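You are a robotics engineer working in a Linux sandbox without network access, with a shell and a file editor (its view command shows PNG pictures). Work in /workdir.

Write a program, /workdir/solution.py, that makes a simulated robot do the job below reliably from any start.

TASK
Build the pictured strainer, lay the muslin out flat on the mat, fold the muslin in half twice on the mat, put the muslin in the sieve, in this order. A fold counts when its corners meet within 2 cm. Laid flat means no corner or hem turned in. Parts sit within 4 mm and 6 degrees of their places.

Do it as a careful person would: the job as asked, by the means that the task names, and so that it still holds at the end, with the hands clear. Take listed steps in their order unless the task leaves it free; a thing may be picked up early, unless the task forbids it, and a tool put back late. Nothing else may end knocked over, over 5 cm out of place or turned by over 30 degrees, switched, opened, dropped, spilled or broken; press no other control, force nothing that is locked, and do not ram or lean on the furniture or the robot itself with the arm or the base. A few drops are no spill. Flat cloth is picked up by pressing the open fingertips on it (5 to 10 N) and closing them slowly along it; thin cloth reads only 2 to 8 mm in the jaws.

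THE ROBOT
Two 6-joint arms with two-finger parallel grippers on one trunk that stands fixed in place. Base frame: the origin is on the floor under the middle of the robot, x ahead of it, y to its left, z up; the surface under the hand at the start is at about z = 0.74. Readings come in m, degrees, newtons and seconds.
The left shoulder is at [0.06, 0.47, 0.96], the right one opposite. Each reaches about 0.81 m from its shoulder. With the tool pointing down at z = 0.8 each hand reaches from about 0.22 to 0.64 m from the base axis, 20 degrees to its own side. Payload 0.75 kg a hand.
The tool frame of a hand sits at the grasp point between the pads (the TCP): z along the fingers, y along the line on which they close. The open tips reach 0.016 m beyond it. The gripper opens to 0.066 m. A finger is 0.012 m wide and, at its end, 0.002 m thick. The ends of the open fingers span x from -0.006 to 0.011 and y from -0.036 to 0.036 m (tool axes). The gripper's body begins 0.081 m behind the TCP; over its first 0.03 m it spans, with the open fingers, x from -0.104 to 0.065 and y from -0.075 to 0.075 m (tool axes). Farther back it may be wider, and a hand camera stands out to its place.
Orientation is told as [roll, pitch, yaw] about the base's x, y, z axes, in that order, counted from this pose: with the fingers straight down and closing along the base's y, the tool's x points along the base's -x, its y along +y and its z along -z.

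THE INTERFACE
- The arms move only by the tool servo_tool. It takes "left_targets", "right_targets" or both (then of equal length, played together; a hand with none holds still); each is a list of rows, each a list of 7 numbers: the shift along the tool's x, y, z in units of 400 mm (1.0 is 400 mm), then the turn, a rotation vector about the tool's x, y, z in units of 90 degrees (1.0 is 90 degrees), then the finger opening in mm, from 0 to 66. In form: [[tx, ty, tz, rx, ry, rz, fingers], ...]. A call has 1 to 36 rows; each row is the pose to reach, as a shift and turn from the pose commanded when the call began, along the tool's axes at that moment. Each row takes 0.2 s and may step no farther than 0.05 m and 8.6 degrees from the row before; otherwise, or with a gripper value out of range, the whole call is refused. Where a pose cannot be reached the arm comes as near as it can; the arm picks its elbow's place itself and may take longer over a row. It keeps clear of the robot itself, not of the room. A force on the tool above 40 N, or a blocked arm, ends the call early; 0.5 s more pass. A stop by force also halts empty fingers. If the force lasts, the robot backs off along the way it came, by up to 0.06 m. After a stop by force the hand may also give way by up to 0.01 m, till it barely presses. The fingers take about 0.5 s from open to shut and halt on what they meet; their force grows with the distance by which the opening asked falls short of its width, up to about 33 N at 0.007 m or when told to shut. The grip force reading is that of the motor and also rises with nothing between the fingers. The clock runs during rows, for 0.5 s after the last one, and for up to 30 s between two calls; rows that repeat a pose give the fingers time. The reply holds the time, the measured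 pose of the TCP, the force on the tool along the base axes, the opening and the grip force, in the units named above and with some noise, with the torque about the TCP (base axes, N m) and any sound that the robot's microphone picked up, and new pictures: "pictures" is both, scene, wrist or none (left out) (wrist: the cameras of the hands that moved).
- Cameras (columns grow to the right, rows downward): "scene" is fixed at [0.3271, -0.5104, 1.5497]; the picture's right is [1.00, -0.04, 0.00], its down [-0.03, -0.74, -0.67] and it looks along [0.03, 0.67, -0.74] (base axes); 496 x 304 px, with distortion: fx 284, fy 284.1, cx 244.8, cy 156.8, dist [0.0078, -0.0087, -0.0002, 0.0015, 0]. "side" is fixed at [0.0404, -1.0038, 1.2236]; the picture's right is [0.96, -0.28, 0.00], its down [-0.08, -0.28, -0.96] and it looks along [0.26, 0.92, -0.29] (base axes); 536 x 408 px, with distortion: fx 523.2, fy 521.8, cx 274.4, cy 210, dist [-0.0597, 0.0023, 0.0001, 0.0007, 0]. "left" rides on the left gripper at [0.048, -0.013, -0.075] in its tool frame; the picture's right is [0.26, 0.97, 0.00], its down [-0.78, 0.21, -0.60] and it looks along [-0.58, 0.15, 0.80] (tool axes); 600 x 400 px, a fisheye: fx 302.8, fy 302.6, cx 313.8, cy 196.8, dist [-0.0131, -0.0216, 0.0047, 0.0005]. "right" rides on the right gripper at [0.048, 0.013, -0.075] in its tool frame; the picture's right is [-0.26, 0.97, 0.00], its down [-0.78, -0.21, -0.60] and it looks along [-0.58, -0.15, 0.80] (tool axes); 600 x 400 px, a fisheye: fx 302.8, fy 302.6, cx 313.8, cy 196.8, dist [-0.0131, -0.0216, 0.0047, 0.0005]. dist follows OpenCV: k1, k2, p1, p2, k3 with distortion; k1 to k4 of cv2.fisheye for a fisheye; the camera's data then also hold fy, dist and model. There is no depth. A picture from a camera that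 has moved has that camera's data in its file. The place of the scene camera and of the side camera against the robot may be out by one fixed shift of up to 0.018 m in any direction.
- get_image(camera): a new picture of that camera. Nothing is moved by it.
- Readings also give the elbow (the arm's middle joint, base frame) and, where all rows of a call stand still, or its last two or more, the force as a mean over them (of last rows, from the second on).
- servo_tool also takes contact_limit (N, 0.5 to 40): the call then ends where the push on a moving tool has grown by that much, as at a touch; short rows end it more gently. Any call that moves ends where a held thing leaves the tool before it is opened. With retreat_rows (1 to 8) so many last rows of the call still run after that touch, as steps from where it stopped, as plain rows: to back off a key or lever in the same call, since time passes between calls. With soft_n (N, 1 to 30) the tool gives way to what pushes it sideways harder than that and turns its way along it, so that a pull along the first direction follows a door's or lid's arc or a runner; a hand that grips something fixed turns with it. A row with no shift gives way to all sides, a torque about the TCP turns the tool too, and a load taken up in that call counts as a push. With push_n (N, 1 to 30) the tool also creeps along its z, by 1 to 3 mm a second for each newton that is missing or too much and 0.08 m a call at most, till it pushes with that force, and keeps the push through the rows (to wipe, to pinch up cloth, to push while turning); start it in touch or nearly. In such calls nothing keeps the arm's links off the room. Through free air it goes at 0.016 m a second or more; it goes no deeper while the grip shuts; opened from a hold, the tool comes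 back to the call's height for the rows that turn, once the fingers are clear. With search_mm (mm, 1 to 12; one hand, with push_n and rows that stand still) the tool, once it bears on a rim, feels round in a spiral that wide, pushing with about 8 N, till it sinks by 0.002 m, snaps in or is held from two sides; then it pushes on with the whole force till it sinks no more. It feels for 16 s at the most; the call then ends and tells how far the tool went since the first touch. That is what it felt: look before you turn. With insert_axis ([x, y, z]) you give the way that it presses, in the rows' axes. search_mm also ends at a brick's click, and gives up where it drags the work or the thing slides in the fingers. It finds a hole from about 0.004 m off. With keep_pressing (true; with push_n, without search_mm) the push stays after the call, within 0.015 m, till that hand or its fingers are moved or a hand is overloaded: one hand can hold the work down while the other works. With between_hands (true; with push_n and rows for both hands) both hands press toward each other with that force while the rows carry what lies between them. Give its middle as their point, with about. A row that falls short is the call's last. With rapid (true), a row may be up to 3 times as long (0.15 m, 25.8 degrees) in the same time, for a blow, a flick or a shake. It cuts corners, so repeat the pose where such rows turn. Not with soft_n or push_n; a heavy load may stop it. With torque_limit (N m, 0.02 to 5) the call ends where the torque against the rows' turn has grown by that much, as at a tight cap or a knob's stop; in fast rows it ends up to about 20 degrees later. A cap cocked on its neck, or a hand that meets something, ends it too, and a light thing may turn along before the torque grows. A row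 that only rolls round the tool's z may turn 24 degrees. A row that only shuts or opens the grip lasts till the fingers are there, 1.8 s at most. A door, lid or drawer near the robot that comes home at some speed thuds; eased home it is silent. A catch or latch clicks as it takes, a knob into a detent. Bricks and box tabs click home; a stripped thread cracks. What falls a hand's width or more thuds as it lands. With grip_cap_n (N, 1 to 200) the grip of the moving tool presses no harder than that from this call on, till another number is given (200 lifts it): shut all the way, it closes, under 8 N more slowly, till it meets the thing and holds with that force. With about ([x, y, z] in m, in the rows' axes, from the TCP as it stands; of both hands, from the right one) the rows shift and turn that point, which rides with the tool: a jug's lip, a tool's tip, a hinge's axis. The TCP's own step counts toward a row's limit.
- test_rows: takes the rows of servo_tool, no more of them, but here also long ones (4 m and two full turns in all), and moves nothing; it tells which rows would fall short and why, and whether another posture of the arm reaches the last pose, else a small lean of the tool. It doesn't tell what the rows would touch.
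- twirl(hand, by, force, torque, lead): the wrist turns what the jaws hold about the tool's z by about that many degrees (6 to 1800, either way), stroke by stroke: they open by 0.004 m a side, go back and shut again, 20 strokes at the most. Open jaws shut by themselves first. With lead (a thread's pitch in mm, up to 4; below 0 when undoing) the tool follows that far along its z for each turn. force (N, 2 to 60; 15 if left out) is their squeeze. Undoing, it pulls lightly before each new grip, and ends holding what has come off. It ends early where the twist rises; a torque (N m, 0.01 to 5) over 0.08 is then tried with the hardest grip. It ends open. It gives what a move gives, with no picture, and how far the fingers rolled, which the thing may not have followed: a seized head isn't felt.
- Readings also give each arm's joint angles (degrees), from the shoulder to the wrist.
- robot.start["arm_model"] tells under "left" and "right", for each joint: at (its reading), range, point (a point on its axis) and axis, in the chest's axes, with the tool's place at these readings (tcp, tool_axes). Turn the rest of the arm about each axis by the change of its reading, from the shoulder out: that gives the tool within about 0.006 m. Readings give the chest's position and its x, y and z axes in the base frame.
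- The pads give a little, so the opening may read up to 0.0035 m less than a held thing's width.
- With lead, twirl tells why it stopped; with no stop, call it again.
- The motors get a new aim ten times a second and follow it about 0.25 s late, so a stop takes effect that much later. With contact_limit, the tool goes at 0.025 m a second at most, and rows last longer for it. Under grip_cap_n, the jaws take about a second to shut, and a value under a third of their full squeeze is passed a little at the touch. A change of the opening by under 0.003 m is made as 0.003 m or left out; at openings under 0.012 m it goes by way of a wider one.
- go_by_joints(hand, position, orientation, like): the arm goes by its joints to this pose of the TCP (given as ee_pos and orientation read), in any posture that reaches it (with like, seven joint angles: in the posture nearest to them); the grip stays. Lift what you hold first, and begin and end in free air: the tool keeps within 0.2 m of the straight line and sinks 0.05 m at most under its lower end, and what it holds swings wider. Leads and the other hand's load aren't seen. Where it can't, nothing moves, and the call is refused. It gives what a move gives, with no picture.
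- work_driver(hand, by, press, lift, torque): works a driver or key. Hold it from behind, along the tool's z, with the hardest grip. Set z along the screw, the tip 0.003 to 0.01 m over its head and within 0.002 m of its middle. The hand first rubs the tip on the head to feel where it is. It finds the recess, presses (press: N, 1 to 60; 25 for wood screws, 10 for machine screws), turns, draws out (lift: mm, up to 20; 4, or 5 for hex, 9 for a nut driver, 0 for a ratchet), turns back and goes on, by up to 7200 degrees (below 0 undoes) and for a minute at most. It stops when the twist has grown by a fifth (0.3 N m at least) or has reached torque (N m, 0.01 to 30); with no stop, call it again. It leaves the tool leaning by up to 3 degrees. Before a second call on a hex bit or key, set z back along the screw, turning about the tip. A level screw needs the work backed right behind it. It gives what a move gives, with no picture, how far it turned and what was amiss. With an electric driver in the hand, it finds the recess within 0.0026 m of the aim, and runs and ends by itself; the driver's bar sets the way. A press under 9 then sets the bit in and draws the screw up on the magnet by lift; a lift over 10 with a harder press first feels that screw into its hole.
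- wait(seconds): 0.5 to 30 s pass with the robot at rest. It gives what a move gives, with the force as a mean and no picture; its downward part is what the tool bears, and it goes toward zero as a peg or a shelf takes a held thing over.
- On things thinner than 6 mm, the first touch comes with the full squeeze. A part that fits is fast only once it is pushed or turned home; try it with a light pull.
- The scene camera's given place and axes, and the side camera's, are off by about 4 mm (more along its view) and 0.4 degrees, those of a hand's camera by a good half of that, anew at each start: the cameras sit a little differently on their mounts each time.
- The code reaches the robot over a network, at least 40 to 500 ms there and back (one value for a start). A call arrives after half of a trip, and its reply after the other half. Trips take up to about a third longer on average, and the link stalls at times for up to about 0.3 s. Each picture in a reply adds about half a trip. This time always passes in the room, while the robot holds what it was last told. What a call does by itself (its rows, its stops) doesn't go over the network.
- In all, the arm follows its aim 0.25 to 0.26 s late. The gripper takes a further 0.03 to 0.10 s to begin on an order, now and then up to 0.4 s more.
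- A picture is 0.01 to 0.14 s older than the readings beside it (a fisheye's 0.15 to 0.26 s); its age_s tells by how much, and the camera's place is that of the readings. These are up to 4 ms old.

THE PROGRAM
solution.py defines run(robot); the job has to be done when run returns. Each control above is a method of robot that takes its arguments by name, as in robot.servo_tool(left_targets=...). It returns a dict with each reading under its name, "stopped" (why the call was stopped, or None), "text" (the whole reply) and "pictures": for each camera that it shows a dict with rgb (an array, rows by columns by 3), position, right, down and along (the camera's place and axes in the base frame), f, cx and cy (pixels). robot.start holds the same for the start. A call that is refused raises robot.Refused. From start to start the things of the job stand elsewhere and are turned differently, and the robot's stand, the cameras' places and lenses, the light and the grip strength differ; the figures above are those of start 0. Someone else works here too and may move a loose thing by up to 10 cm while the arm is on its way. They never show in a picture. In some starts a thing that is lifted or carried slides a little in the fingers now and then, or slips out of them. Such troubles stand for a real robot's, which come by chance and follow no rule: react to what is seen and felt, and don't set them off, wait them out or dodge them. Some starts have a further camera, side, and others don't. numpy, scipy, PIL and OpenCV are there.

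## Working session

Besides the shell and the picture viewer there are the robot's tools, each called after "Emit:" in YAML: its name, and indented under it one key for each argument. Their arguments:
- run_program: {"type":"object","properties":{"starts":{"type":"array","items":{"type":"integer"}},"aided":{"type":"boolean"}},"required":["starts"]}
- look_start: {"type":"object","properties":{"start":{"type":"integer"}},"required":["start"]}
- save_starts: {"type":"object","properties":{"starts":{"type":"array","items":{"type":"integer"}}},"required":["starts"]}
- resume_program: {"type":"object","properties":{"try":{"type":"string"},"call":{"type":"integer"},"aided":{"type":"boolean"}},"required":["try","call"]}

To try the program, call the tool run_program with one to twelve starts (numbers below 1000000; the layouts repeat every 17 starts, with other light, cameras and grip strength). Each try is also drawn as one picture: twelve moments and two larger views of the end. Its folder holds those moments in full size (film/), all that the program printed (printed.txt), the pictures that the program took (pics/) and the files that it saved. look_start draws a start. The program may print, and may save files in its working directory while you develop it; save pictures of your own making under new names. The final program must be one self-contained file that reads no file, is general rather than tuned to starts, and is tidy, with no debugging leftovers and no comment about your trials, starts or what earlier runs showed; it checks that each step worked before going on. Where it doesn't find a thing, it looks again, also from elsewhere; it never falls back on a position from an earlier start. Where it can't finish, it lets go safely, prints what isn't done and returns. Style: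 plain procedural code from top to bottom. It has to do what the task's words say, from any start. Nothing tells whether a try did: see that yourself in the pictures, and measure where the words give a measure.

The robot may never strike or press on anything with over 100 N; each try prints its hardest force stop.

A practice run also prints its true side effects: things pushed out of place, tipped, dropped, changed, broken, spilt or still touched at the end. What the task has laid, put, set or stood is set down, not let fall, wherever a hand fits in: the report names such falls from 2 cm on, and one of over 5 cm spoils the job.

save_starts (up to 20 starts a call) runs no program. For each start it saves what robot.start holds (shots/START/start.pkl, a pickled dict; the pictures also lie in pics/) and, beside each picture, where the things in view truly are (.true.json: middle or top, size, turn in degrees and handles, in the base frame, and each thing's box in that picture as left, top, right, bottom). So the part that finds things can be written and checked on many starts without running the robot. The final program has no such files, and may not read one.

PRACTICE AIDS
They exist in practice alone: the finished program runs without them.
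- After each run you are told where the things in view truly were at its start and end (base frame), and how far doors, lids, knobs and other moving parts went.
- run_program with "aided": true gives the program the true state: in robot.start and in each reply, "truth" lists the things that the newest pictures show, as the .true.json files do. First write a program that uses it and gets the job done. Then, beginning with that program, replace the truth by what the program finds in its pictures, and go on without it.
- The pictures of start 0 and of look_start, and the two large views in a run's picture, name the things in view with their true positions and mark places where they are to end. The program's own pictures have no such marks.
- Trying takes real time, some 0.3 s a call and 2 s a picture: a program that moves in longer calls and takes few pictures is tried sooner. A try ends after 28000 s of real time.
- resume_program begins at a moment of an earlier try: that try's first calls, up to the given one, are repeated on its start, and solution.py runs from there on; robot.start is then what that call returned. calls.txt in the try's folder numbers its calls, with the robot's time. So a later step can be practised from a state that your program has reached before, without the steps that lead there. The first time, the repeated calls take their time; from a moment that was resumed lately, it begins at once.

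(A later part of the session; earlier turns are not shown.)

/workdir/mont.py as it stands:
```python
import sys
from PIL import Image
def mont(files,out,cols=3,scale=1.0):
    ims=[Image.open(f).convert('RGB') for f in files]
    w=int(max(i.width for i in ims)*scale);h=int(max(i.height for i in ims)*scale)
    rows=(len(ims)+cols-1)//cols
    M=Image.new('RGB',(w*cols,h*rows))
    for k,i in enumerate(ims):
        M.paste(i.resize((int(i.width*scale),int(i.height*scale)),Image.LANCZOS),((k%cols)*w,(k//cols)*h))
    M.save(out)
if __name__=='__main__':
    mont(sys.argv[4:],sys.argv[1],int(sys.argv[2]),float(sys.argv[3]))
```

View /workdir/v/a.png

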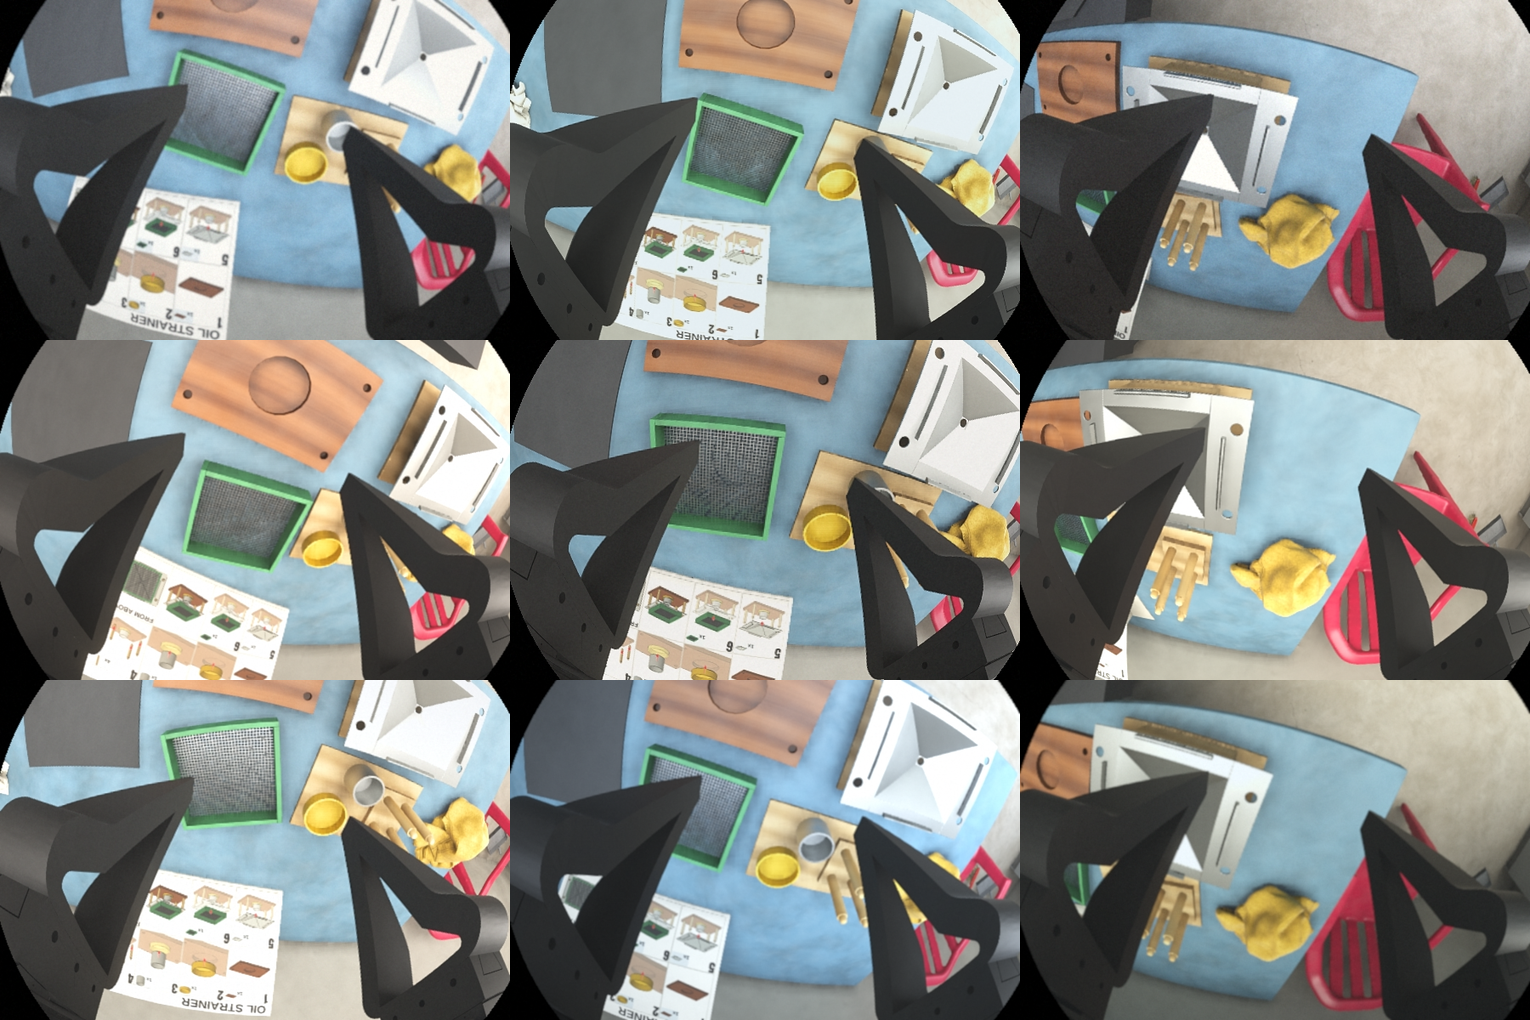

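```bash
cd /workdir; python3 - <<'E'
import pickle,json,glob
import numpy as np
for s in range(17):
    d=pickle.load(open(f'shots/{s}/start.pkl','rb'));P=d['pictures']
    print(s,d['left_ee_pos'],d['left_orientation'],d['right_ee_pos'],d['right_orientation'],d['chest position'], d['arm_model']['left']['point'][1], P['left']['rgb'].shape, P['left']['f'],P['scene']['rgb'].shape,P['scene']['position'],list(P))
for s in range(17):
    for f in glob.glob(f'shots/{s}/pics/*scene.true.json'):
        for t in json.load(open(f))['things']:
            if t['name']=='muslin': print(s,t['own_corners'],t['lies_open'],t['top_z'])
E
cat > solution.py <<'E'
import numpy as np, pickle
from scipy.spatial.transform import Rotation as Rot
R0=np.diag([-1.,1,-1])
def ori(rpy): return Rot.from_euler('xyz',rpy,degrees=True).as_matrix()@R0
def run(robot):
    s=robot.start
    cmd={h:(np.array(s[h+'_ee_pos']),ori(s[h+'_orientation'])) for h in('left','right')}
    log=[]
    def move(h,p,R,g=66,pics='wrist'):
        p0,Rr=cmd[h];p=np.array(p,float)
        d=Rr.T@(p-p0);rv=Rot.from_matrix(Rr.T@R).as_rotvec(degrees=True)
        n=int(max(np.linalg.norm(d)/0.04,np.linalg.norm(rv)/8,1))+1
        rows=[list(d*k/n/0.4)+list(rv*k/n/90)+[g] for k in list(range(1,n+1))+[n,n]]
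        r=robot.servo_tool(**{h+'_targets':rows},pictures=pics)
        cmd[h]=(p,R)
        print('CMD',h,p,Rot.from_matrix(R@R0).as_euler('xyz',degrees=True).round(1));print(r['text']);print(list(r))
        log.append(r)
        return r
    move('right',[0.35,-0.25,1.0],ori([0,0,0]))
    move('left',[0.55,0.33,1.0],ori([0,-30,0]))
    move('left',[0.60,0.28,0.97],ori([0,-35,-10]))
    move('left',[0.60,0.20,0.97],ori([0,-35,-10]))
    move('left',[0.60,0.36,0.97],ori([0,-35,-10]))
    move('left',[0.40,0.35,0.95],ori([0,0,0]))
    move('left',[0.38,0.35,0.88],ori([0,25,0]))
    move('left',[0.38,0.50,0.98],ori([0,25,0]))
    move('left',[0.38,0.66,0.95],ori([0,25,0]))
    move('left',[0.45,0.60,0.95],ori([0,0,0]))
    move('left',[0.58,0.60,0.97],ori([0,15,0]))
    move('left',[0.58,0.37,0.9],ori([0,15,0]))
    move('right',[0.55,-0.25,0.9],ori([0,15,0]))
    pickle.dump(log,open('log.pkl','wb'))
E
```

```text
0 [0.4035, 0.4179, 1.0723] [0.2, 0.5, -0.1] [0.29, 0.0007, 1.0586] [-0.8, 0.4, 0.1] [0.0, 0.0, 0.9601] [0.06, 0.47, 0.0] (400, 600, 3) 302.8 (304, 496, 3) [ 0.3271 -0.5104  1.5497] ['scene', 'right', 'left', 'side']
1 [0.354, 0.3755, 1.0605] [0.2, 0.4, -0.1] [0.2892, 0.0087, 0.9507] [-0.8, 0.4, 0.0] [-0.0003, -0.0, 0.9601] [0.06, 0.47, 0.0] (400, 600, 3) 302.8 (304, 496, 3) [ 0.3665 -0.3241  1.7253] ['scene', 'right', 'left', 'side']
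2 [0.1909, 0.8052, 1.0233] [-0.5, 0.2, 0.0] [0.289, 0.0177, 0.9516] [-0.6, 0.4, 0.2] [-0.0, -0.0001, 0.9601] [0.06, 0.47, 0.0] (400, 600, 3) 302.8 (304, 496, 3) [0.2874 0.9481 1.6799] ['scene', 'right', 'left', 'side']
3 [0.3264, 0.3389, 1.0199] [0.2, 0.4, -0.2] [0.2892, 0.0024, 0.9522] [-0.7, 0.4, 0.0] [0.0001, -0.0001, 0.9601] [0.06, 0.47, 0.0] (400, 600, 3) 302.8 (304, 496, 3) [0.3343 1.023  1.607 ] ['scene', 'right', 'left', 'side']
4 [0.3984, 0.4282, 0.9924] [0.0, 0.5, -0.1] [0.2886, 0.0156, 0.9519] [-0.6, 0.4, 0.2] [0.0002, 0.0, 0.96] [0.06, 0.47, 0.0] (400, 600, 3) 302.8 (304, 496, 3) [0.2502 0.9837 1.6322] ['scene', 'right', 'left', 'side']
5 [0.1979, 0.8018, 0.9949] [-0.5, 0.1, 0.0] [0.2894, -0.0091, 0.9988] [-0.6, 0.4, 0.0] [-0.0, -0.0001, 0.96] [0.06, 0.47, 0.0] (400, 600, 3) 302.8 (304, 496, 3) [0.6455 1.0976 1.4467] ['scene', 'right', 'left', 'side']
6 [0.4121, 0.3986, 1.065] [0.2, 0.6, -0.1] [0.2891, 0.0031, 0.9515] [-0.8, 0.4, 0.0] [0.0001, 0.0001, 0.9601] [0.06, 0.47, 0.0] (400, 600, 3) 302.8 (304, 496, 3) [0.0349 0.9919 1.4719] ['scene', 'right', 'left', 'side']
7 [0.3498, 0.4618, 1.0465] [-0.1, 0.4, -0.1] [0.2877, 0.027, 0.9511] [-0.8, 0.4, 0.0] [0.0, 0.0001, 0.9601] [0.06, 0.47, 0.0] (400, 600, 3) 302.8 (304, 496, 3) [ 0.0137 -0.3348  1.6465] ['scene', 'right', 'left', 'side']
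8 [0.1909, 0.8049, 1.002] [-0.4, 0.3, -0.1] [0.2893, 0.0033, 0.952] [-0.7, 0.3, 0.0] [-0.0002, 0.0001, 0.9601] [0.06, 0.47, 0.0] (400, 600, 3) 302.8 (304, 496, 3) [ 0.2815 -0.5653  1.4844] ['scene', 'right', 'left', 'side']
9 [0.1966, 0.8029, 0.9944] [-0.6, 0.3, 0.0] [0.2893, 0.0085, 0.9806] [-0.6, 0.4, 0.1] [0.0, -0.0001, 0.9601] [0.06, 0.47, 0.0] (400, 600, 3) 302.8 (304, 496, 3) [-0.6537 -0.7002  1.964 ] ['scene', 'right', 'left', 'side']
10 [0.4236, 0.4149, 0.9885] [0.2, 0.7, -0.1] [0.2895, -0.0007, 0.9511] [-0.9, 0.4, 0.1] [-0.0001, -0.0001, 0.96] [0.06, 0.47, 0.0] (400, 600, 3) 302.8 (304, 496, 3) [0.2181 1.061  1.4681] ['scene', 'right', 'left', 'side']
11 [0.1997, 0.8008, 0.9809] [-0.5, 0.2, 0.1] [0.2894, 0.0083, 0.9956] [-0.7, 0.4, 0.2] [0.0003, -0.0, 0.9598] [0.06, 0.47, 0.0] (400, 600, 3) 302.8 (304, 496, 3) [0.2951 0.881  1.7232] ['scene', 'right', 'left', 'side']
12 [0.4235, 0.416, 1.0391] [0.1, 0.6, -0.1] [0.2878, 0.0279, 0.9513] [-0.8, 0.3, 0.1] [0.0, 0.0001, 0.96] [0.06, 0.47, 0.0] (400, 600, 3) 302.8 (304, 496, 3) [-0.0048  0.7523  1.6995] ['scene', 'right', 'left', 'side']
13 [0.2024, 0.8002, 0.9825] [-0.4, 0.2, 0.0] [0.2895, -0.011, 1.0077] [-0.7, 0.4, 0.0] [0.0001, 0.0001, 0.9599] [0.06, 0.47, 0.0] (400, 600, 3) 302.8 (304, 496, 3) [0.3565 1.1578 1.404 ] ['scene', 'right', 'left', 'side']
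14 [0.2001, 0.8013, 0.9732] [-0.5, 0.2, 0.0] [0.289, 0.0146, 0.9514] [-0.7, 0.4, 0.2] [-0.0002, 0.0001, 0.9598] [0.06, 0.47, 0.0] (400, 600, 3) 302.8 (304, 496, 3) [0.3717 0.8819 1.7185] ['scene', 'right', 'left', 'side']
15 [0.1984, 0.8024, 1.0658] [-0.7, 0.3, 0.0] [0.2894, -0.0025, 1.008] [-0.7, 0.3, 0.0] [0.0001, 0.0, 0.9601] [0.06, 0.47, 0.0] (400, 600, 3) 302.8 (304, 496, 3) [-0.4682 -0.3358  2.3296] ['scene', 'right', 'left', 'side']
16 [0.1967, 0.8033, 1.0334] [-0.5, 0.2, 0.0] [0.2902, -0.003, 1.06] [-0.8, 0.4, 0.1] [-0.0001, -0.0001, 0.96] [0.06, 0.47, 0.0] (400, 600, 3) 302.8 (304, 496, 3) [0.2494 1.0843 1.492 ] ['scene', 'right', 'left', 'side']
0 [[0.544, -0.183, 0.741], [0.49, -0.228, 0.741], [0.584, -0.291, 0.767], [0.629, -0.221, 0.741]] 0.22 0.789
1 [[0.544, -0.183, 0.741], [0.49, -0.228, 0.741], [0.584, -0.291, 0.767], [0.629, -0.221, 0.741]] 0.22 0.789
2 [[0.544, -0.183, 0.741], [0.49, -0.228, 0.741], [0.584, -0.291, 0.767], [0.629, -0.221, 0.741]] 0.22 0.789
3 [[0.544, -0.183, 0.741], [0.49, -0.228, 0.741], [0.584, -0.291, 0.767], [0.629, -0.221, 0.741]] 0.22 0.789
4 [[0.544, -0.183, 0.741], [0.49, -0.228, 0.741], [0.584, -0.291, 0.767], [0.629, -0.221, 0.741]] 0.22 0.789
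5 [[0.544, -0.183, 0.741], [0.49, -0.228, 0.741], [0.584, -0.291, 0.767], [0.629, -0.221, 0.741]] 0.22 0.789
6 [[0.544, -0.183, 0.741], [0.49, -0.228, 0.741], [0.584, -0.291, 0.767], [0.629, -0.221, 0.741]] 0.22 0.789
7 [[0.544, -0.183, 0.741], [0.49, -0.228, 0.741], [0.584, -0.291, 0.767], [0.629, -0.221, 0.741]] 0.22 0.789
8 [[0.544, -0.183, 0.741], [0.49, -0.228, 0.741], [0.584, -0.291, 0.767], [0.629, -0.221, 0.741]] 0.22 0.789
9 [[0.544, -0.183, 0.741], [0.49, -0.228, 0.741], [0.584, -0.291, 0.767], [0.629, -0.221, 0.741]] 0.22 0.789
10 [[0.544, -0.183, 0.741], [0.49, -0.228, 0.741], [0.584, -0.291, 0.767], [0.629, -0.221, 0.741]] 0.22 0.789
11 [[0.544, -0.183, 0.741], [0.49, -0.228, 0.741], [0.584, -0.291, 0.767], [0.629, -0.221, 0.741]] 0.22 0.789
12 [[0.544, -0.183, 0.741], [0.49, -0.228, 0.741], [0.584, -0.291, 0.767], [0.629, -0.221, 0.741]] 0.22 0.789
13 [[0.544, -0.183, 0.741], [0.49, -0.228, 0.741], [0.584, -0.291, 0.767], [0.629, -0.221, 0.741]] 0.22 0.789
14 [[0.544, -0.183, 0.741], [0.49, -0.228, 0.741], [0.584, -0.291, 0.767], [0.629, -0.221, 0.741]] 0.22 0.789
15 [[0.544, -0.183, 0.741], [0.49, -0.228, 0.741], [0.584, -0.291, 0.767], [0.629, -0.221, 0.741]] 0.22 0.789
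16 [[0.544, -0.183, 0.741], [0.49, -0.228, 0.741], [0.584, -0.291, 0.767], [0.629, -0.221, 0.741]] 0.22 0.789
```

Emit:
run_program:
  starts: [1]
  aided: true

```text
start 1: the program ran to its end; ended at 29 s after 13 calls; force stops 0; side effects: none; picture: runs/002_start1/film.png
truly, at the start (base frame, m): strainer base middle [0.338, 0.353, 0.748], turned -87.0 degrees; drip dish middle [0.583, 0.548, 0.76], turned -91.0 degrees; catch can middle [0.502, 0.585, 0.774], turned -91.0 degrees; strainer post middle [0.521, 0.7, 0.81], turned -91.0 degrees; strainer post middle [0.52, 0.655, 0.81], turned -91.0 degrees; strainer post middle [0.581, 0.699, 0.81], turned -91.0 degrees; strainer post middle [0.58, 0.654, 0.81], turned -91.0 degrees; tin hopper middle [0.335, 0.661, 0.784], turned -85.0 degrees; sieve middle [0.57, 0.355, 0.757], turned -97.0 degrees; muslin middle [0.555, -0.253, 0.754], its own corners [[0.544, -0.183, 0.741], [0.49, -0.228, 0.741], [0.584, -0.291, 0.767], [0.629, -0.221, 0.741]], 22% lying open; mat top [0.404, 0.049, 0.744], turned -87.0 degrees; sieve top [0.57, 0.355, 0.744], turned -97.0 degrees; mat middle [0.404, 0.049, 0.742], turned -87.0 degrees; hopper board middle [0.335, 0.661, 0.772], turned -85.0 degrees; leg board middle [0.549, 0.614, 0.75], turned -91.0 degrees
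truly, at the end (base frame, m): strainer base middle [0.338, 0.353, 0.748], turned -87.0 degrees; drip dish middle [0.583, 0.548, 0.76], turned -91.0 degrees; catch can middle [0.502, 0.585, 0.774], turned -91.0 degrees; strainer post middle [0.521, 0.7, 0.81], turned -91.0 degrees; strainer post middle [0.52, 0.655, 0.81], turned -91.0 degrees; strainer post middle [0.581, 0.699, 0.81], turned -91.0 degrees; strainer post middle [0.58, 0.654, 0.81], turned -91.0 degrees; tin hopper middle [0.335, 0.661, 0.784], turned -85.0 degrees; sieve middle [0.57, 0.355, 0.757], turned -97.0 degrees; muslin middle [0.555, -0.253, 0.754], its own corners [[0.544, -0.183, 0.741], [0.49, -0.228, 0.741], [0.584, -0.291, 0.767], [0.629, -0.221, 0.741]], 22% lying open; mat top [0.404, 0.049, 0.744], turned -87.0 degrees; sieve top [0.57, 0.355, 0.744], turned -97.0 degrees; leg board middle [0.549, 0.614, 0.75], turned -91.0 degrees; leaflet middle [0.882, 0.262, 0.873], turned -82.0 degrees; mat middle [0.404, 0.049, 0.742], turned -87.0 degrees; hopper board middle [0.335, 0.661, 0.772], turned -85.0 degrees
ft_wrist_torque: [0.04, 0.09, -0.02]
left_opening: 0.0659
left_grasp_force: 0.1
left_joint angles: [10.1, 49.2, 0.0, 44.2, 2.4, 100.5, 10.3]
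left_elbow: [0.322, 0.423, 1.111]
right_ee_pos: [0.3508, -0.251, 0.9989]
right_orientation: [0.2, 0.7, -0.3]
right_wrist_force: [2.1, 0.6, -1.0]
right_mean force: [1.47, 0.9, -0.03]
right_wrist_torque: [0.01, -0.04, 0.01]
right_opening: 0.0659
right_grasp_force: 0.1
right_joint angles: [36.7, 2.2, 0.0, 99.1, 0.6, 79.1, 36.8]
right_elbow: [0.1171, -0.4271, 1.257]
left joints allow a turn about the tool's z of: [180.0, -160.0]
chest position: [-0.0003, -0.0, 0.9601]
chest axes: [[1.0, 0.0, 0.0], [0.0, 1.0, 0.0], [0.0, 0.0, 1.0]]
['stopped', 'text', 't', 'left_ee_pos', 'left_orientation', 'left_wrist_force', 'left_mean force', 'left_wrist_torque', 'left_opening', 'left_grasp_force', 'left_joint angles', 'left_elbow', 'right_ee_pos', 'right_orientation', 'right_wrist_force', 'right_mean force', 'right_wrist_torque', 'right_opening', 'right_grasp_force', 'right_joint angles', 'right_elbow', "left joints allow a turn about the tool's z of", 'chest position', 'chest axes', 'truth', 'pictures']
CMD right [ 0.55 -0.25  0.9 ] [ 0. 15.  0.]
t: 28.6
left_ee_pos: [0.5684, 0.3705, 0.8992]
left_orientation: [0.1, 14.0, 0.0]
left_wrist_force: [-5.4, 0.9, -0.7]
left_mean force: [-5.98, 1.27, -0.27]
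left_wrist_torque: [0.02, 0.08, -0.01]
left_opening: 0.0659
left_grasp_force: 0.0
left_joint angles: [10.1, 49.3, 0.0, 44.1, 2.4, 100.5, 10.3]
left_elbow: [0.322, 0.423, 1.111]
right_ee_pos: [0.5475, -0.2513, 0.9019]
right_orientation: [0.9, 15.2, -0.1]
right_wrist_force: [-8.0, -2.7, 0.1]
right_mean force: [-6.14, -2.55, -0.41]
right_wrist_torque: [-0.03, -0.11, -0.03]
right_opening: 0.0659
right_grasp_force: 0.1
right_joint angles: [21.8, 55.8, 0.0, 31.3, 6.7, 106.7, 23.0]
right_elbow: [0.3218, -0.3663, 1.0789]
right joints allow a turn about the tool's z of: [150.0, -190.0]
chest position: [-0.0003, -0.0, 0.9601]
chest axes: [[1.0, 0.0, 0.0], [0.0, 1.0, 0.0], [0.0, 0.0, 1.0]]
['stopped', 'text', 't', 'left_ee_pos', 'left_orientation', 'left_wrist_force', 'left_mean force', 'left_wrist_torque', 'left_opening', 'left_grasp_force', 'left_joint angles', 'left_elbow', 'right_ee_pos', 'right_orientation', 'right_wrist_force', 'right_mean force', 'right_wrist_torque', 'right_opening', 'right_grasp_force', 'right_joint angles', 'right_elbow', "right joints allow a turn about the tool's z of", 'chest position', 'chest axes', 'truth', 'pictures']
```

```bash
cd /workdir; ls -R runs/002_start1 | head -70; cat runs/002_start1/calls.txt; grep -E "CMD|left_ee_pos|left_orientation|left_mean" runs/002_start1/printed.txt | head -60
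```

```text
runs/002_start1:
calls.txt
film
film.png
log.pkl
pics
printed.txt
solution.py

runs/002_start1/film:
00_0s.png
01_0s.png
02_7s.png
03_7s.png
04_13s.png
05_13s.png
06_20s.png
07_20s.png
08_26s.png
09_26s.png
10_29s.png
11_29s.png

runs/002_start1/pics:
000_left.json
000_left.png
000_right.json
000_right.png
000_scene.json
000_scene.png
000_side.json
000_side.png
001_right.json
001_right.png
002_left.json
002_left.png
003_left.json
003_left.png
005_left.json
005_left.png
006_left.json
006_left.png
007_left.json
007_left.png
009_left.json
009_left.png
010_left.json
010_left.png
011_left.json
011_left.png
013_left.json
013_left.png
014_left.json
014_left.png
015_left.json
015_left.png
017_right.json
017_right.png
1 2.5 s servo_tool
2 4.9 s servo_tool
3 6.5 s servo_tool
4 8.4 s servo_tool
5 10.7 s servo_tool
6 13.1 s servo_tool
7 15.2 s servo_tool
8 17.4 s servo_tool
9 19.6 s servo_tool
10 21.7 s servo_tool
11 23.5 s servo_tool
12 26.2 s servo_tool
13 28.6 s servo_tool
CMD right [ 0.35 -0.25  1.  ] [0. 0. 0.]
left_ee_pos: [0.3538, 0.3754, 1.0604]
left_orientation: [0.1, 0.4, 0.0]
left_mean force: [0.7, 0.06, 0.5]
['stopped', 'text', 't', 'left_ee_pos', 'left_orientation', 'left_wrist_force', 'left_mean force', 'left_wrist_torque', 'left_opening', 'left_grasp_force', 'left_joint angles', 'left_elbow', 'right_ee_pos', 'right_orientation', 'right_wrist_force', 'right_mean force', 'right_wrist_torque', 'right_opening', 'right_grasp_force', 'right_joint angles', 'right_elbow', "right joints allow a turn about the tool's z of", 'chest position', 'chest axes', 'truth', 'pictures']
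CMD left [0.55 0.33 1.  ] [  0. -30.   0.]
left_ee_pos: [0.5472, 0.3334, 0.9996]
left_orientation: [0.3, -29.5, 0.1]
left_mean force: [-3.85, 1.75, -1.25]
['stopped', 'text', 't', 'left_ee_pos', 'left_orientation', 'left_wrist_force', 'left_mean force', 'left_wrist_torque', 'left_opening', 'left_grasp_force', 'left_joint angles', 'left_elbow', 'right_ee_pos', 'right_orientation', 'right_wrist_force', 'right_mean force', 'right_wrist_torque', 'right_opening', 'right_grasp_force', 'right_joint angles', 'right_elbow', "left joints allow a turn about the tool's z of", 'chest position', 'chest axes', 'truth', 'pictures']
CMD left [0.6  0.28 0.97] [  0. -35. -10.]
left_ee_pos: [0.5978, 0.2816, 0.9691]
left_orientation: [0.0, -34.2, -9.8]
left_mean force: [-3.99, 1.73, -0.54]
['stopped', 'text', 't', 'left_ee_pos', 'left_orientation', 'left_wrist_force', 'left_mean force', 'left_wrist_torque', 'left_opening', 'left_grasp_force', 'left_joint angles', 'left_elbow', 'right_ee_pos', 'right_orientation', 'right_wrist_force', 'right_mean force', 'right_wrist_torque', 'right_opening', 'right_grasp_force', 'right_joint angles', 'right_elbow', "left joints allow a turn about the tool's z of", 'chest position', 'chest axes', 'truth', 'pictures']
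CMD left [0.6  0.2  0.97] [  0. -35. -10.]
left_ee_pos: [0.5981, 0.2026, 0.9696]
left_orientation: [0.1, -34.6, -10.2]
left_mean force: [-4.78, 2.92, -0.99]
['stopped', 'text', 't', 'left_ee_pos', 'left_orientation', 'left_wrist_force', 'left_mean force', 'left_wrist_torque', 'left_opening', 'left_grasp_force', 'left_joint angles', 'left_elbow', 'right_ee_pos', 'right_orientation', 'right_wrist_force', 'right_mean force', 'right_wrist_torque', 'right_opening', 'right_grasp_force', 'right_joint angles', 'right_elbow', "left joints allow a turn about the tool's z of", 'chest position', 'chest axes', 'truth', 'pictures']
CMD left [0.6  0.36 0.97] [  0. -35. -10.]
left_ee_pos: [0.6006, 0.3581, 0.953]
left_orientation: [0.1, -33.1, -10.1]
left_mean force: [5.49, -1.34, -0.02]
['stopped', 'text', 't', 'left_ee_pos', 'left_orientation', 'left_wrist_force', 'left_mean force', 'left_wrist_torque', 'left_opening', 'left_grasp_force', 'left_joint angles', 'left_elbow', 'right_ee_pos', 'right_orientation', 'right_wrist_force', 'right_mean force', 'right_wrist_torque', 'right_opening', 'right_grasp_force', 'right_joint angles', 'right_elbow', "left joints allow a turn about the tool's z of", 'chest position', 'chest axes', 'truth', 'pictures']
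CMD left [0.4  0.35 0.95] [0. 0. 0.]
left_ee_pos: [0.4062, 0.3504, 0.9403]
left_orientation: [0.2, 0.7, -0.1]
left_mean force: [4.31, -1.16, -0.33]
['stopped', 'text', 't', 'left_ee_pos', 'left_orientation', 'left_wrist_force', 'left_mean force', 'left_wrist_torque', 'left_opening', 'left_grasp_force', 'left_joint angles', 'left_elbow', 'right_ee_pos', 'right_orientation', 'right_wrist_force', 'right_mean force', 'right_wrist_torque', 'right_opening', 'right_grasp_force', 'right_joint angles', 'right_elbow', "left joints allow a turn about the tool's z of", 'chest position', 'chest axes', 'truth', 'pictures']
CMD left [0.38 0.35 0.88] [ 0. 25.  0.]
left_ee_pos: [0.3785, 0.351, 0.8803]
left_orientation: [0.0, 24.6, 0.0]
left_mean force: [-3.97, 1.0, -0.43]
['stopped', 'text', 't', 'left_ee_pos', 'left_orientation', 'left_wrist_force', 'left_mean force', 'left_wrist_torque', 'left_opening', 'left_grasp_force', 'left_joint angles', 'left_elbow', 'right_ee_pos', 'right_orientation', 'right_wrist_force', 'right_mean force', 'right_wrist_torque', 'right_opening', 'right_grasp_force', 'right_joint angles', 'right_elbow', "left joints allow a turn about the tool's z of", 'chest position', 'chest axes', 'truth', 'pictures']
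CMD left [0.38 0.5  0.98] [ 0. 25.  0.]
left_ee_pos: [0.3797, 0.4985, 0.9699]
left_orientation: [-0.6, 26.7, -0.2]
left_mean force: [-0.43, -0.1, -2.31]
['stopped', 'text', 't', 'left_ee_pos', 'left_orientation', 'left_wrist_force', 'left_mean force', 'left_wrist_torque', 'left_opening', 'left_grasp_force', 'left_joint angles', 'left_elbow', 'right_ee_pos', 'right_orientation', 'right_wrist_force', 'right_mean force', 'right_wrist_torque', 'right_opening', 'right_grasp_force', 'right_joint angles', 'right_elbow', "left joints allow a turn about the tool's z of", 'chest position', 'chest axes', 'truth', 'pictures']
CMD left [0.38 0.66 0.95] [ 0. 25.  0.]
left_ee_pos: [0.3788, 0.6584, 0.9476]
left_orientation: [-1.0, 25.2, -0.3]
left_mean force: [-4.03, -1.76, -0.27]
['stopped', 'text', 't', 'left_ee_pos', 'left_orientation', 'left_wrist_force', 'left_mean force', 'left_wrist_torque', 'left_opening', 'left_grasp_force', 'left_joint angles', 'left_elbow', 'right_ee_pos', 'right_orientation', 'right_wrist_force', 'right_mean force', 'right_wrist_torque', 'right_opening', 'right_grasp_force', 'right_joint angles', 'right_elbow', "left joints allow a turn about the tool's z of", 'chest position', 'chest axes', 'truth', 'pictures']
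CMD left [0.45 0.6  0.95] [0. 0. 0.]
left_ee_pos: [0.4497, 0.6028, 0.9407]
left_orientation: [-0.9, 1.5, 0.0]
left_mean force: [4.45, 1.69, 0.1]
['stopped', 'text', 't', 'left_ee_pos', 'left_orientation', 'left_wrist_force', 'left_mean force', 'left_wrist_torque', 'left_opening', 'left_grasp_force', 'left_joint angles', 'left_elbow', 'right_ee_pos', 'right_orientation', 'right_wrist_force', 'right_mean force', 'right_wrist_torque', 'right_opening', 'right_grasp_force', 'right_joint angles', 'right_elbow', "left joints allow a turn about the tool's z of", 'chest position', 'chest axes', 'truth', 'pictures']
CMD left [0.58 0.6  0.97] [ 0. 15.  0.]
left_ee_pos: [0.5666, 0.6004, 0.9694]
left_orientation: [-0.3, 13.7, 0.0]
['stopped', 'text', 't', 'left_ee_pos', 'left_orientation', 'left_wrist_force', 'left_wrist_torque', 'left_opening', 'left_grasp_force', 'left_joint angles', 'left_elbow', 'left hand out of reach, approached as far as the arm can', 'right_ee_pos', 'right_orientation', 'right_wrist_force', 'right_wrist_torque', 'right_opening', 'right_grasp_force', 'right_joint angles', 'right_elbow', "left joints allow a turn about the tool's z of", 'chest position', 'chest axes', 'truth', 'pictures']
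CMD left [0.58 0.37 0.9 ] [ 0. 15.  0.]
left_ee_pos: [0.5679, 0.3709, 0.8991]
left_orientation: [0.1, 14.1, 0.1]
left_mean force: [-7.74, 1.15, -0.51]
['stopped', 'text', 't', 'left_ee_pos', 'left_orientation', 'left_wrist_force', 'left_mean force', 'left_wrist_torque', 'left_opening', 'left_grasp_force', 'left_joint angles', 'left_elbow', 'right_ee_pos', 'right_orientation', 'right_wrist_force', 'right_mean force', 'right_wrist_torque', 'right_opening', 'right_grasp_force', 'right_joint angles', 'right_elbow', "left joints allow a turn about the tool's z of", 'chest position', 'chest axes', 'truth', 'pictures']
CMD right [ 0.55 -0.25  0.9 ] [ 0. 15.  0.]
```

View /workdir/runs/002_start1/film.png

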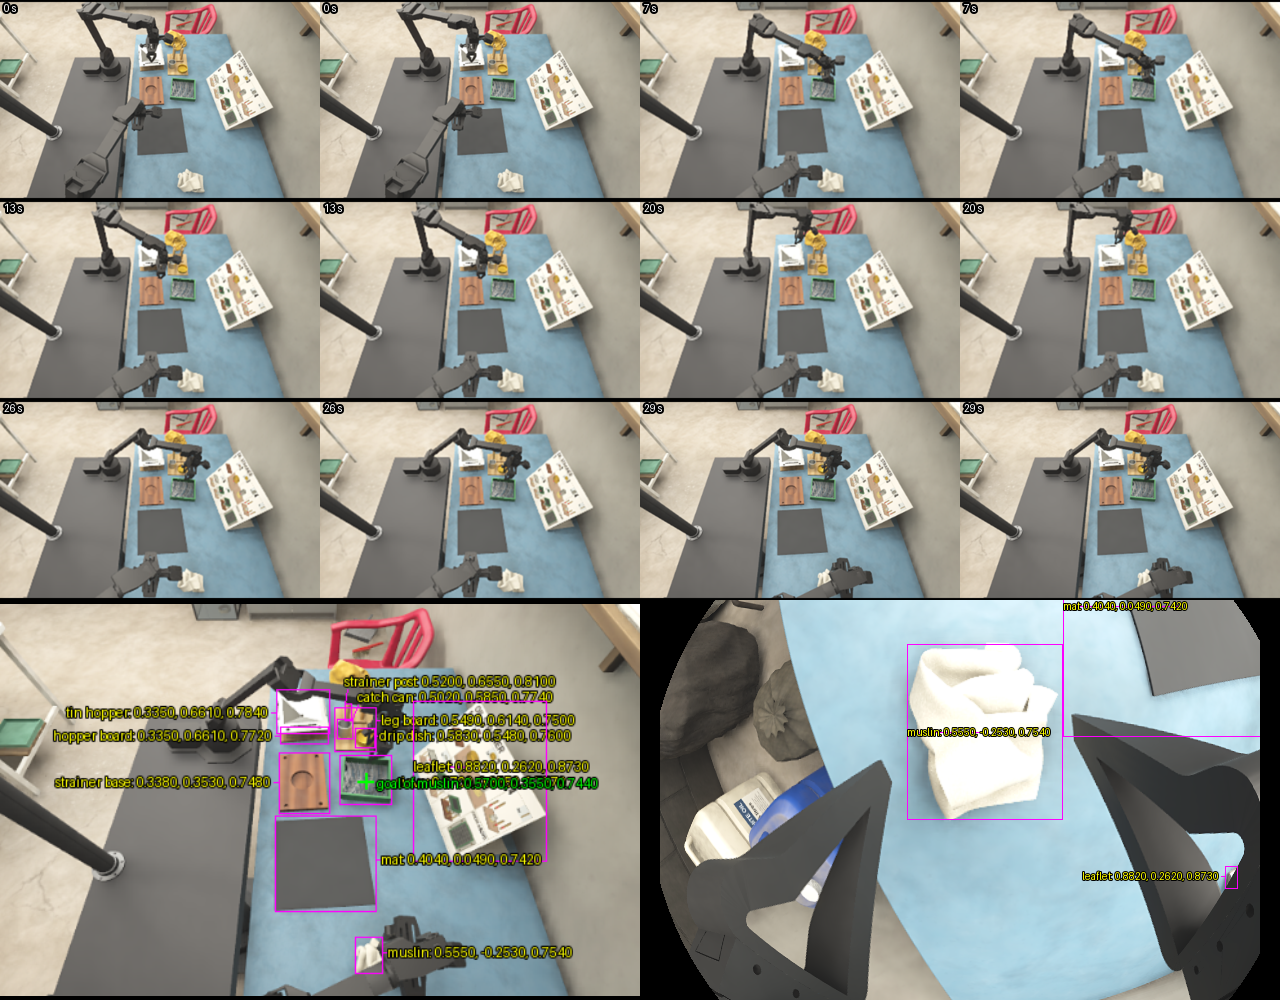

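```bash
cd /workdir; python3 - <<'E'
from PIL import Image
d='runs/002_start1/pics/'
ims=[Image.open(d+f'{k:03d}_left.png').rotate(180).resize((900,600),Image.LANCZOS) for k in (2,3,5,6)]
M=Image.new('RGB',(1800,1200))
for k,i in enumerate(ims): M.paste(i,((k%2)*900,(k//2)*600))
M.save('v/a.png')
E
python3 mont.py v/b.png 3 1.0 runs/002_start1/pics/{007,009,010,011,013,014}_left.png
```

```text
(no output)
```

View /workdir/v/a.png

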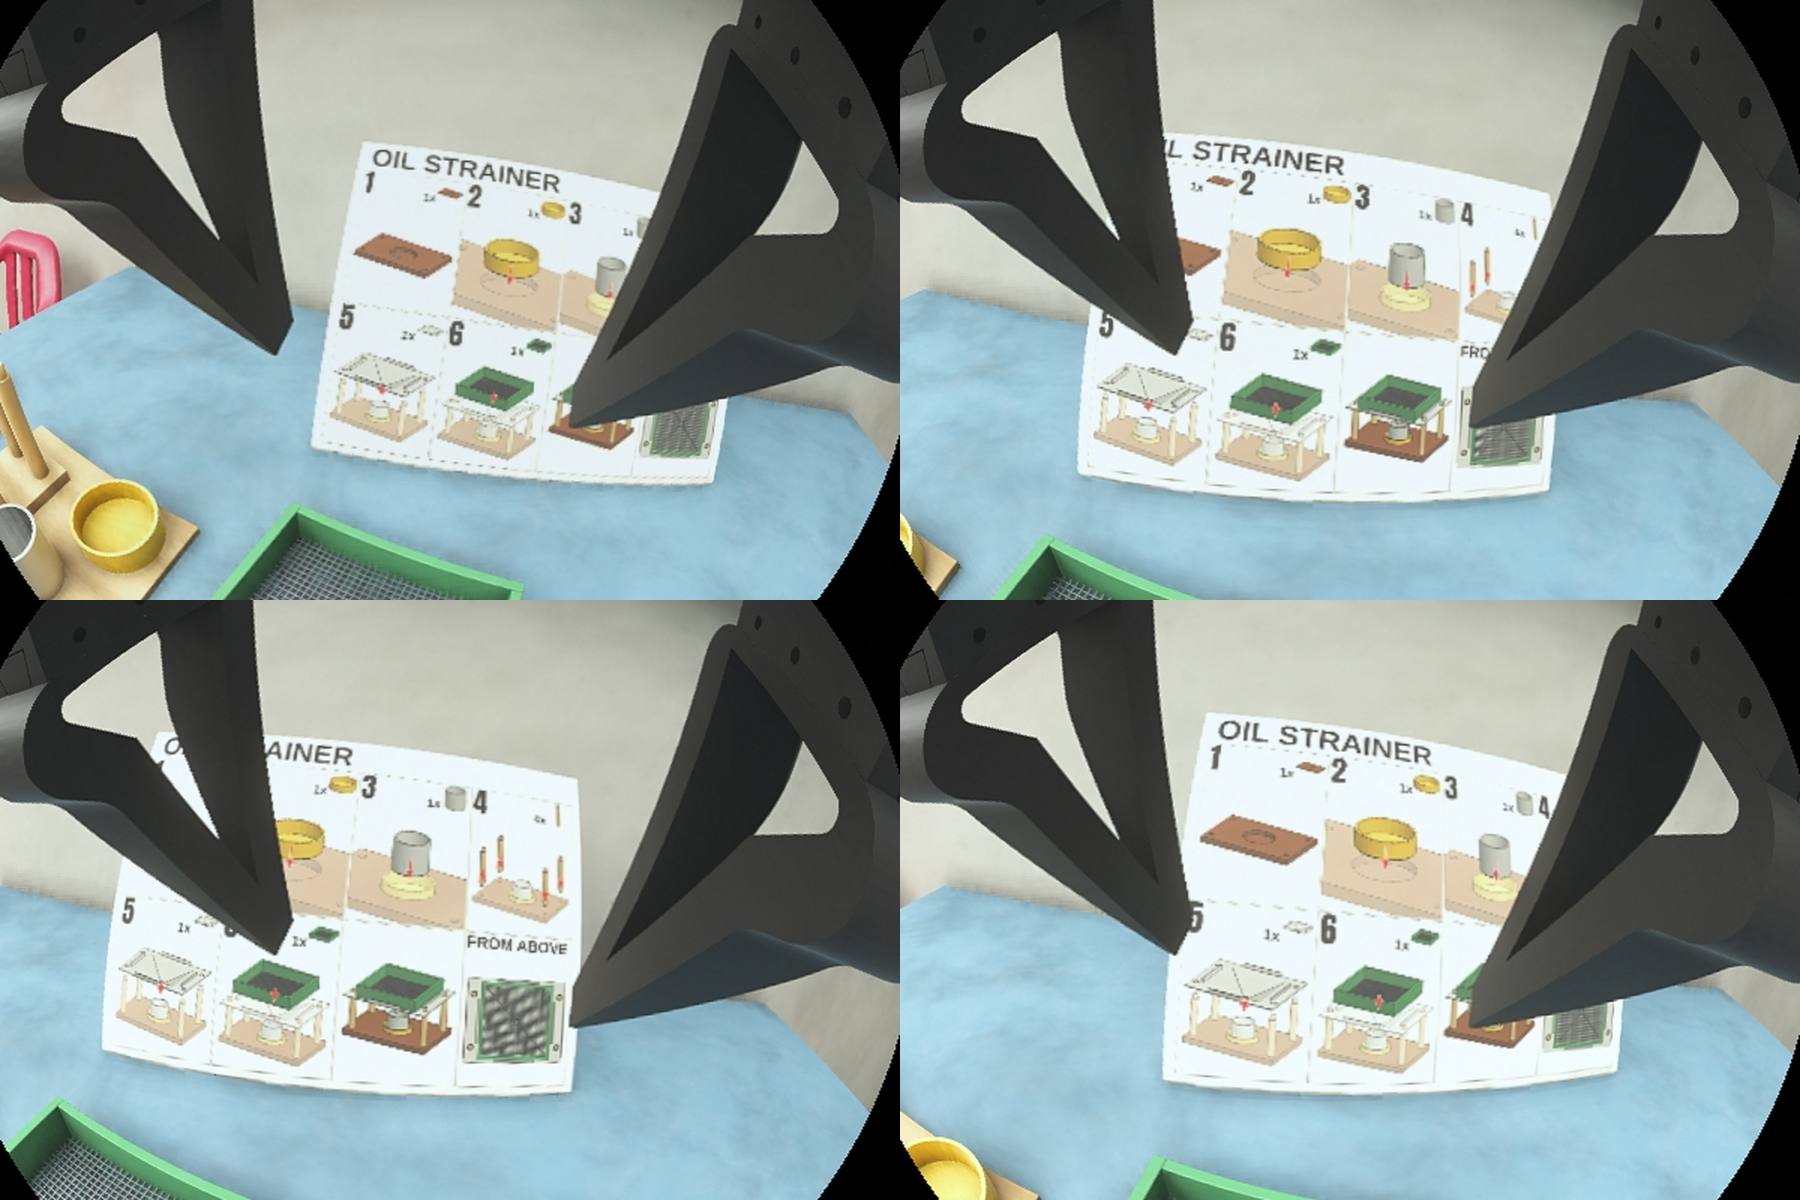

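View /workdir/v/b.png

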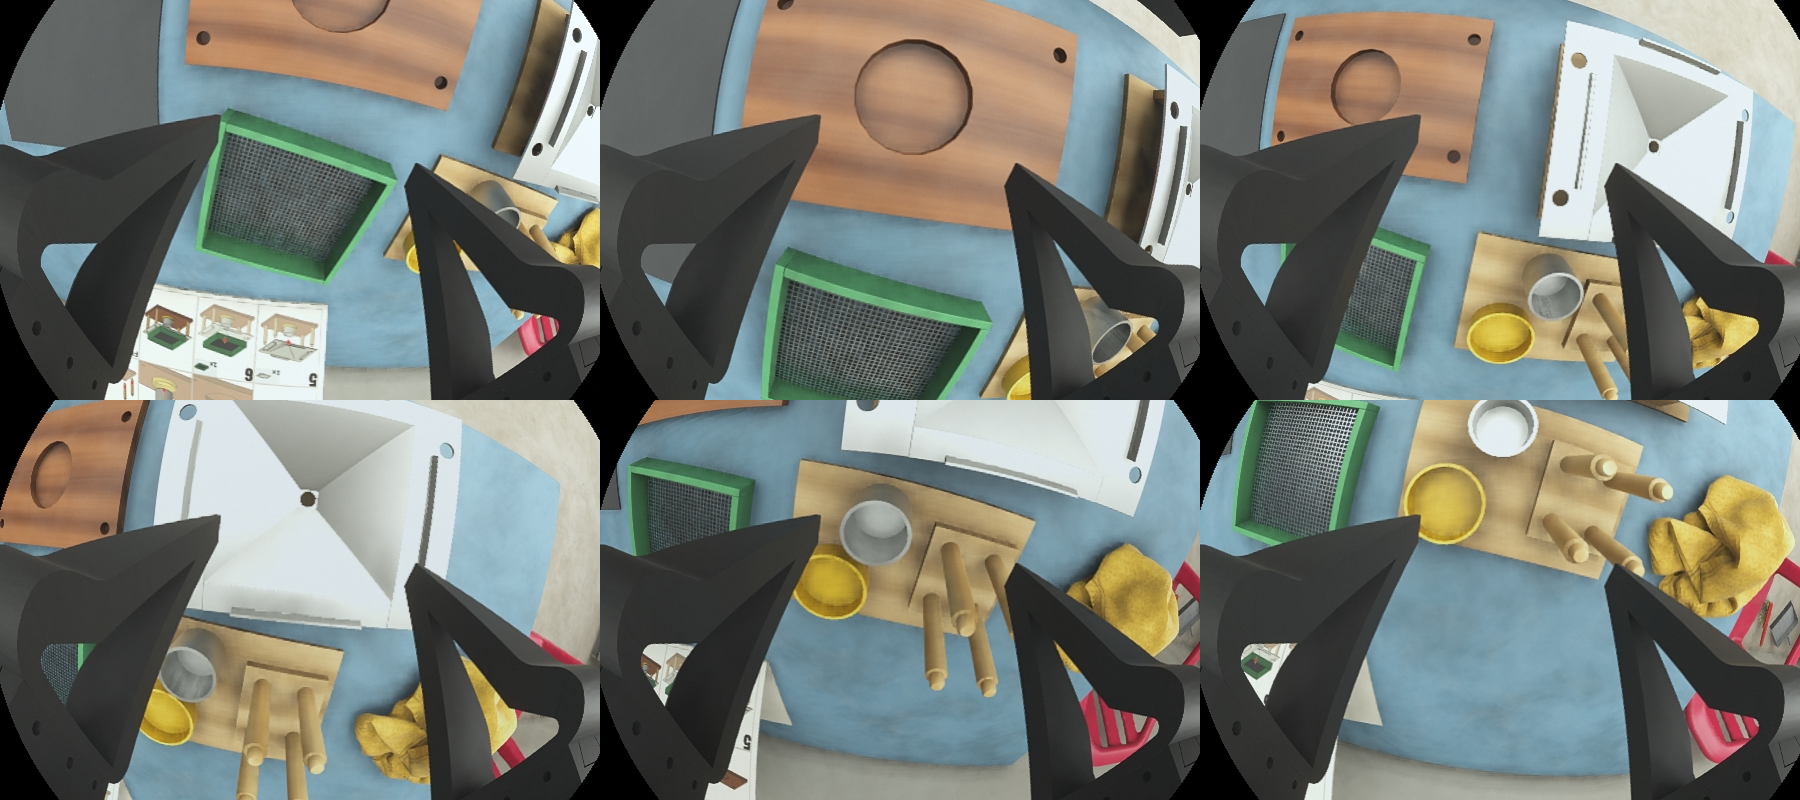

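```bash
cd /workdir; mkdir -p src; python3 - <<'E'
import pickle
import numpy as np
for s in range(0,17,2):
    d=pickle.load(open(f'shots/{s}/start.pkl','rb'));P=d['pictures']
    print(s,[ (P[c]['f'],P[c]['cx'],P[c]['cy'],list(P[c]['dist'])) for c in ('left',)],P['scene']['f'])
L=pickle.load(open('runs/002_start1/log.pkl','rb'))
print(L[-3]['text'][:900])
print(L[-1]['truth'][:2])
E
cat > solution.py <<'E'
import numpy as np, pickle, time
from scipy.spatial.transform import Rotation as Rot
R0=np.diag([-1.,1,-1])
def ori(rpy): return Rot.from_euler('xyz',rpy,degrees=True).as_matrix()@R0
def run(robot):
    s=robot.start
    cmd={h:(np.array(s[h+'_ee_pos']),ori(s[h+'_orientation'])) for h in('left','right')}
    log=[]
    def move(h,p,R,g=66,pics='wrist',check=True):
        p0,Rr=cmd[h];p=np.array(p,float)
        d=Rr.T@(p-p0);rv=Rot.from_matrix(Rr.T@R).as_rotvec(degrees=True)
        n=int(max(np.linalg.norm(d)/0.04,np.linalg.norm(rv)/8,1))+1
        rows=[list(d*k/n/0.4)+list(rv*k/n/90)+[g] for k in list(range(1,n+1))+[n,n]]
        t0=time.time()
        r=robot.servo_tool(**{h+'_targets':rows},pictures=pics)
        cmd[h]=(p,R)
        r['cmd']=(h,p,R,g);r['wall']=time.time()-t0
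        log.append(r)
        return r
    rng=np.random.default_rng(1)
    sh={'left':np.array([.06,.47,.96]),'right':np.array([.06,-.47,.96])}
    def view(h,c,n,yaws,pitch):
        k=0
        while k<n:
            R=ori([0,rng.uniform(*pitch),0]);R=Rot.from_euler('z',rng.uniform(*yaws),degrees=True).as_matrix()@Rot.from_euler('x',rng.uniform(-15,15),degrees=True).as_matrix()@R
            look=R@np.array([-0.25,0,0.97])
            p=np.array(c)+rng.uniform(-.03,.03,3)*[1,1,0]-look*rng.uniform(0.13,0.27)
            w=p-R[:,2]*0.2-sh[h]
            if np.linalg.norm(w)>0.57 or np.linalg.norm(w[:2])<0.2 or p[2]<0.88: continue
            move(h,p,R);k+=1
    move('right',[0.33,-0.3,1.0],ori([0,0,0]))
    move('left',[0.33,0.35,1.0],ori([0,0,0]))
    view('left',[0.32,0.37,0.756],16,(-70,50),(-15,25))
    view('left',[0.41,0.06,0.744],8,(-90,0),(-25,10))
    move('left',[0.33,0.35,1.0],ori([0,0,0]))
    for g in (50,35,20,8,0,66): move('left',[0.33,0.35,1.0],ori([0,0,0]),g)
    view('right',[0.41,0.02,0.744],10,(0,90),(-25,10))
    pickle.dump((s,log),open('log.pkl','wb'))
    print([round(r['wall'],1) for r in log])
E
```

```text
0 [(302.8, 313.8, 196.8, [np.float64(-0.0131), np.float64(-0.0216), np.float64(0.0047), np.float64(0.0005)])] 284.0
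2 [(302.8, 313.8, 196.8, [np.float64(-0.0131), np.float64(-0.0216), np.float64(0.0047), np.float64(0.0005)])] 289.0
4 [(302.8, 313.8, 196.8, [np.float64(-0.0131), np.float64(-0.0216), np.float64(0.0047), np.float64(0.0005)])] 302.9
6 [(302.8, 313.8, 196.8, [np.float64(-0.0131), np.float64(-0.0216), np.float64(0.0047), np.float64(0.0005)])] 391.6
8 [(302.8, 313.8, 196.8, [np.float64(-0.0131), np.float64(-0.0216), np.float64(0.0047), np.float64(0.0005)])] 278.3
10 [(302.8, 313.8, 196.8, [np.float64(-0.0131), np.float64(-0.0216), np.float64(0.0047), np.float64(0.0005)])] 366.1
12 [(302.8, 313.8, 196.8, [np.float64(-0.0131), np.float64(-0.0216), np.float64(0.0047), np.float64(0.0005)])] 338.4
14 [(302.8, 313.8, 196.8, [np.float64(-0.0131), np.float64(-0.0216), np.float64(0.0047), np.float64(0.0005)])] 301.3
16 [(302.8, 313.8, 196.8, [np.float64(-0.0131), np.float64(-0.0216), np.float64(0.0047), np.float64(0.0005)])] 324.2
t: 23.5
left_ee_pos: [0.5666, 0.6004, 0.9694]
left_orientation: [-0.3, 13.7, 0.0]
left_wrist_force: [-5.3, -0.6, -1.3]
left_wrist_torque: [0.02, -0.11, -0.02]
left_opening: 0.0659
left_grasp_force: 0.1
left_joint angles: [-13.4, 55.7, 0.0, 18.1, -3.3, 119.6, -14.6]
left_elbow: [0.334, 0.5351, 1.0801]
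left hand out of reach, approached as far as the arm can: row 4 (row 4: the arm is stretched; short by 0.013 m and 1.0 degrees)
right_ee_pos: [0.3509, -0.2509, 0.9987]
right_orientation: [0.2, 0.7, -0.3]
right_wrist_force: [2.1, 1.0, -0.3]
right_wrist_torque: [-0.03, -0.04, -0.04]
right_opening: 0.0659
right_grasp_force: 0.1
right_joint angles: [36.7, 2.3, 0.0, 99.0, 0.6, 79.1, 36.8]
right_elbow: [0.1171, -0.4271, 1.257]
left joints allow a turn about the tool's z of: [160.0, -190.0]
chest position: [-0.0003, -0.0, 0.9601]
chest axes: [[1.0, 0.0, 0.0], [0.0, 1.0, 0.0], [0.0, 0.0, 1.0]]
[{'name': 'strainer base', 'centre': [0.338, 0.353, 0.748], 'size': [0.244, 0.17, 0.016], 'yaw': -87.0, 'tilt': 0, 'foot_top_z': [0.74, 0.756]}, {'name': 'drip dish', 'centre': [0.583, 0.548, 0.76], 'size': [0.078, 0.078, 0.024], 'yaw': -91.0, 'tilt': 0, 'foot_top_z': [0.748, 0.772]}]
```

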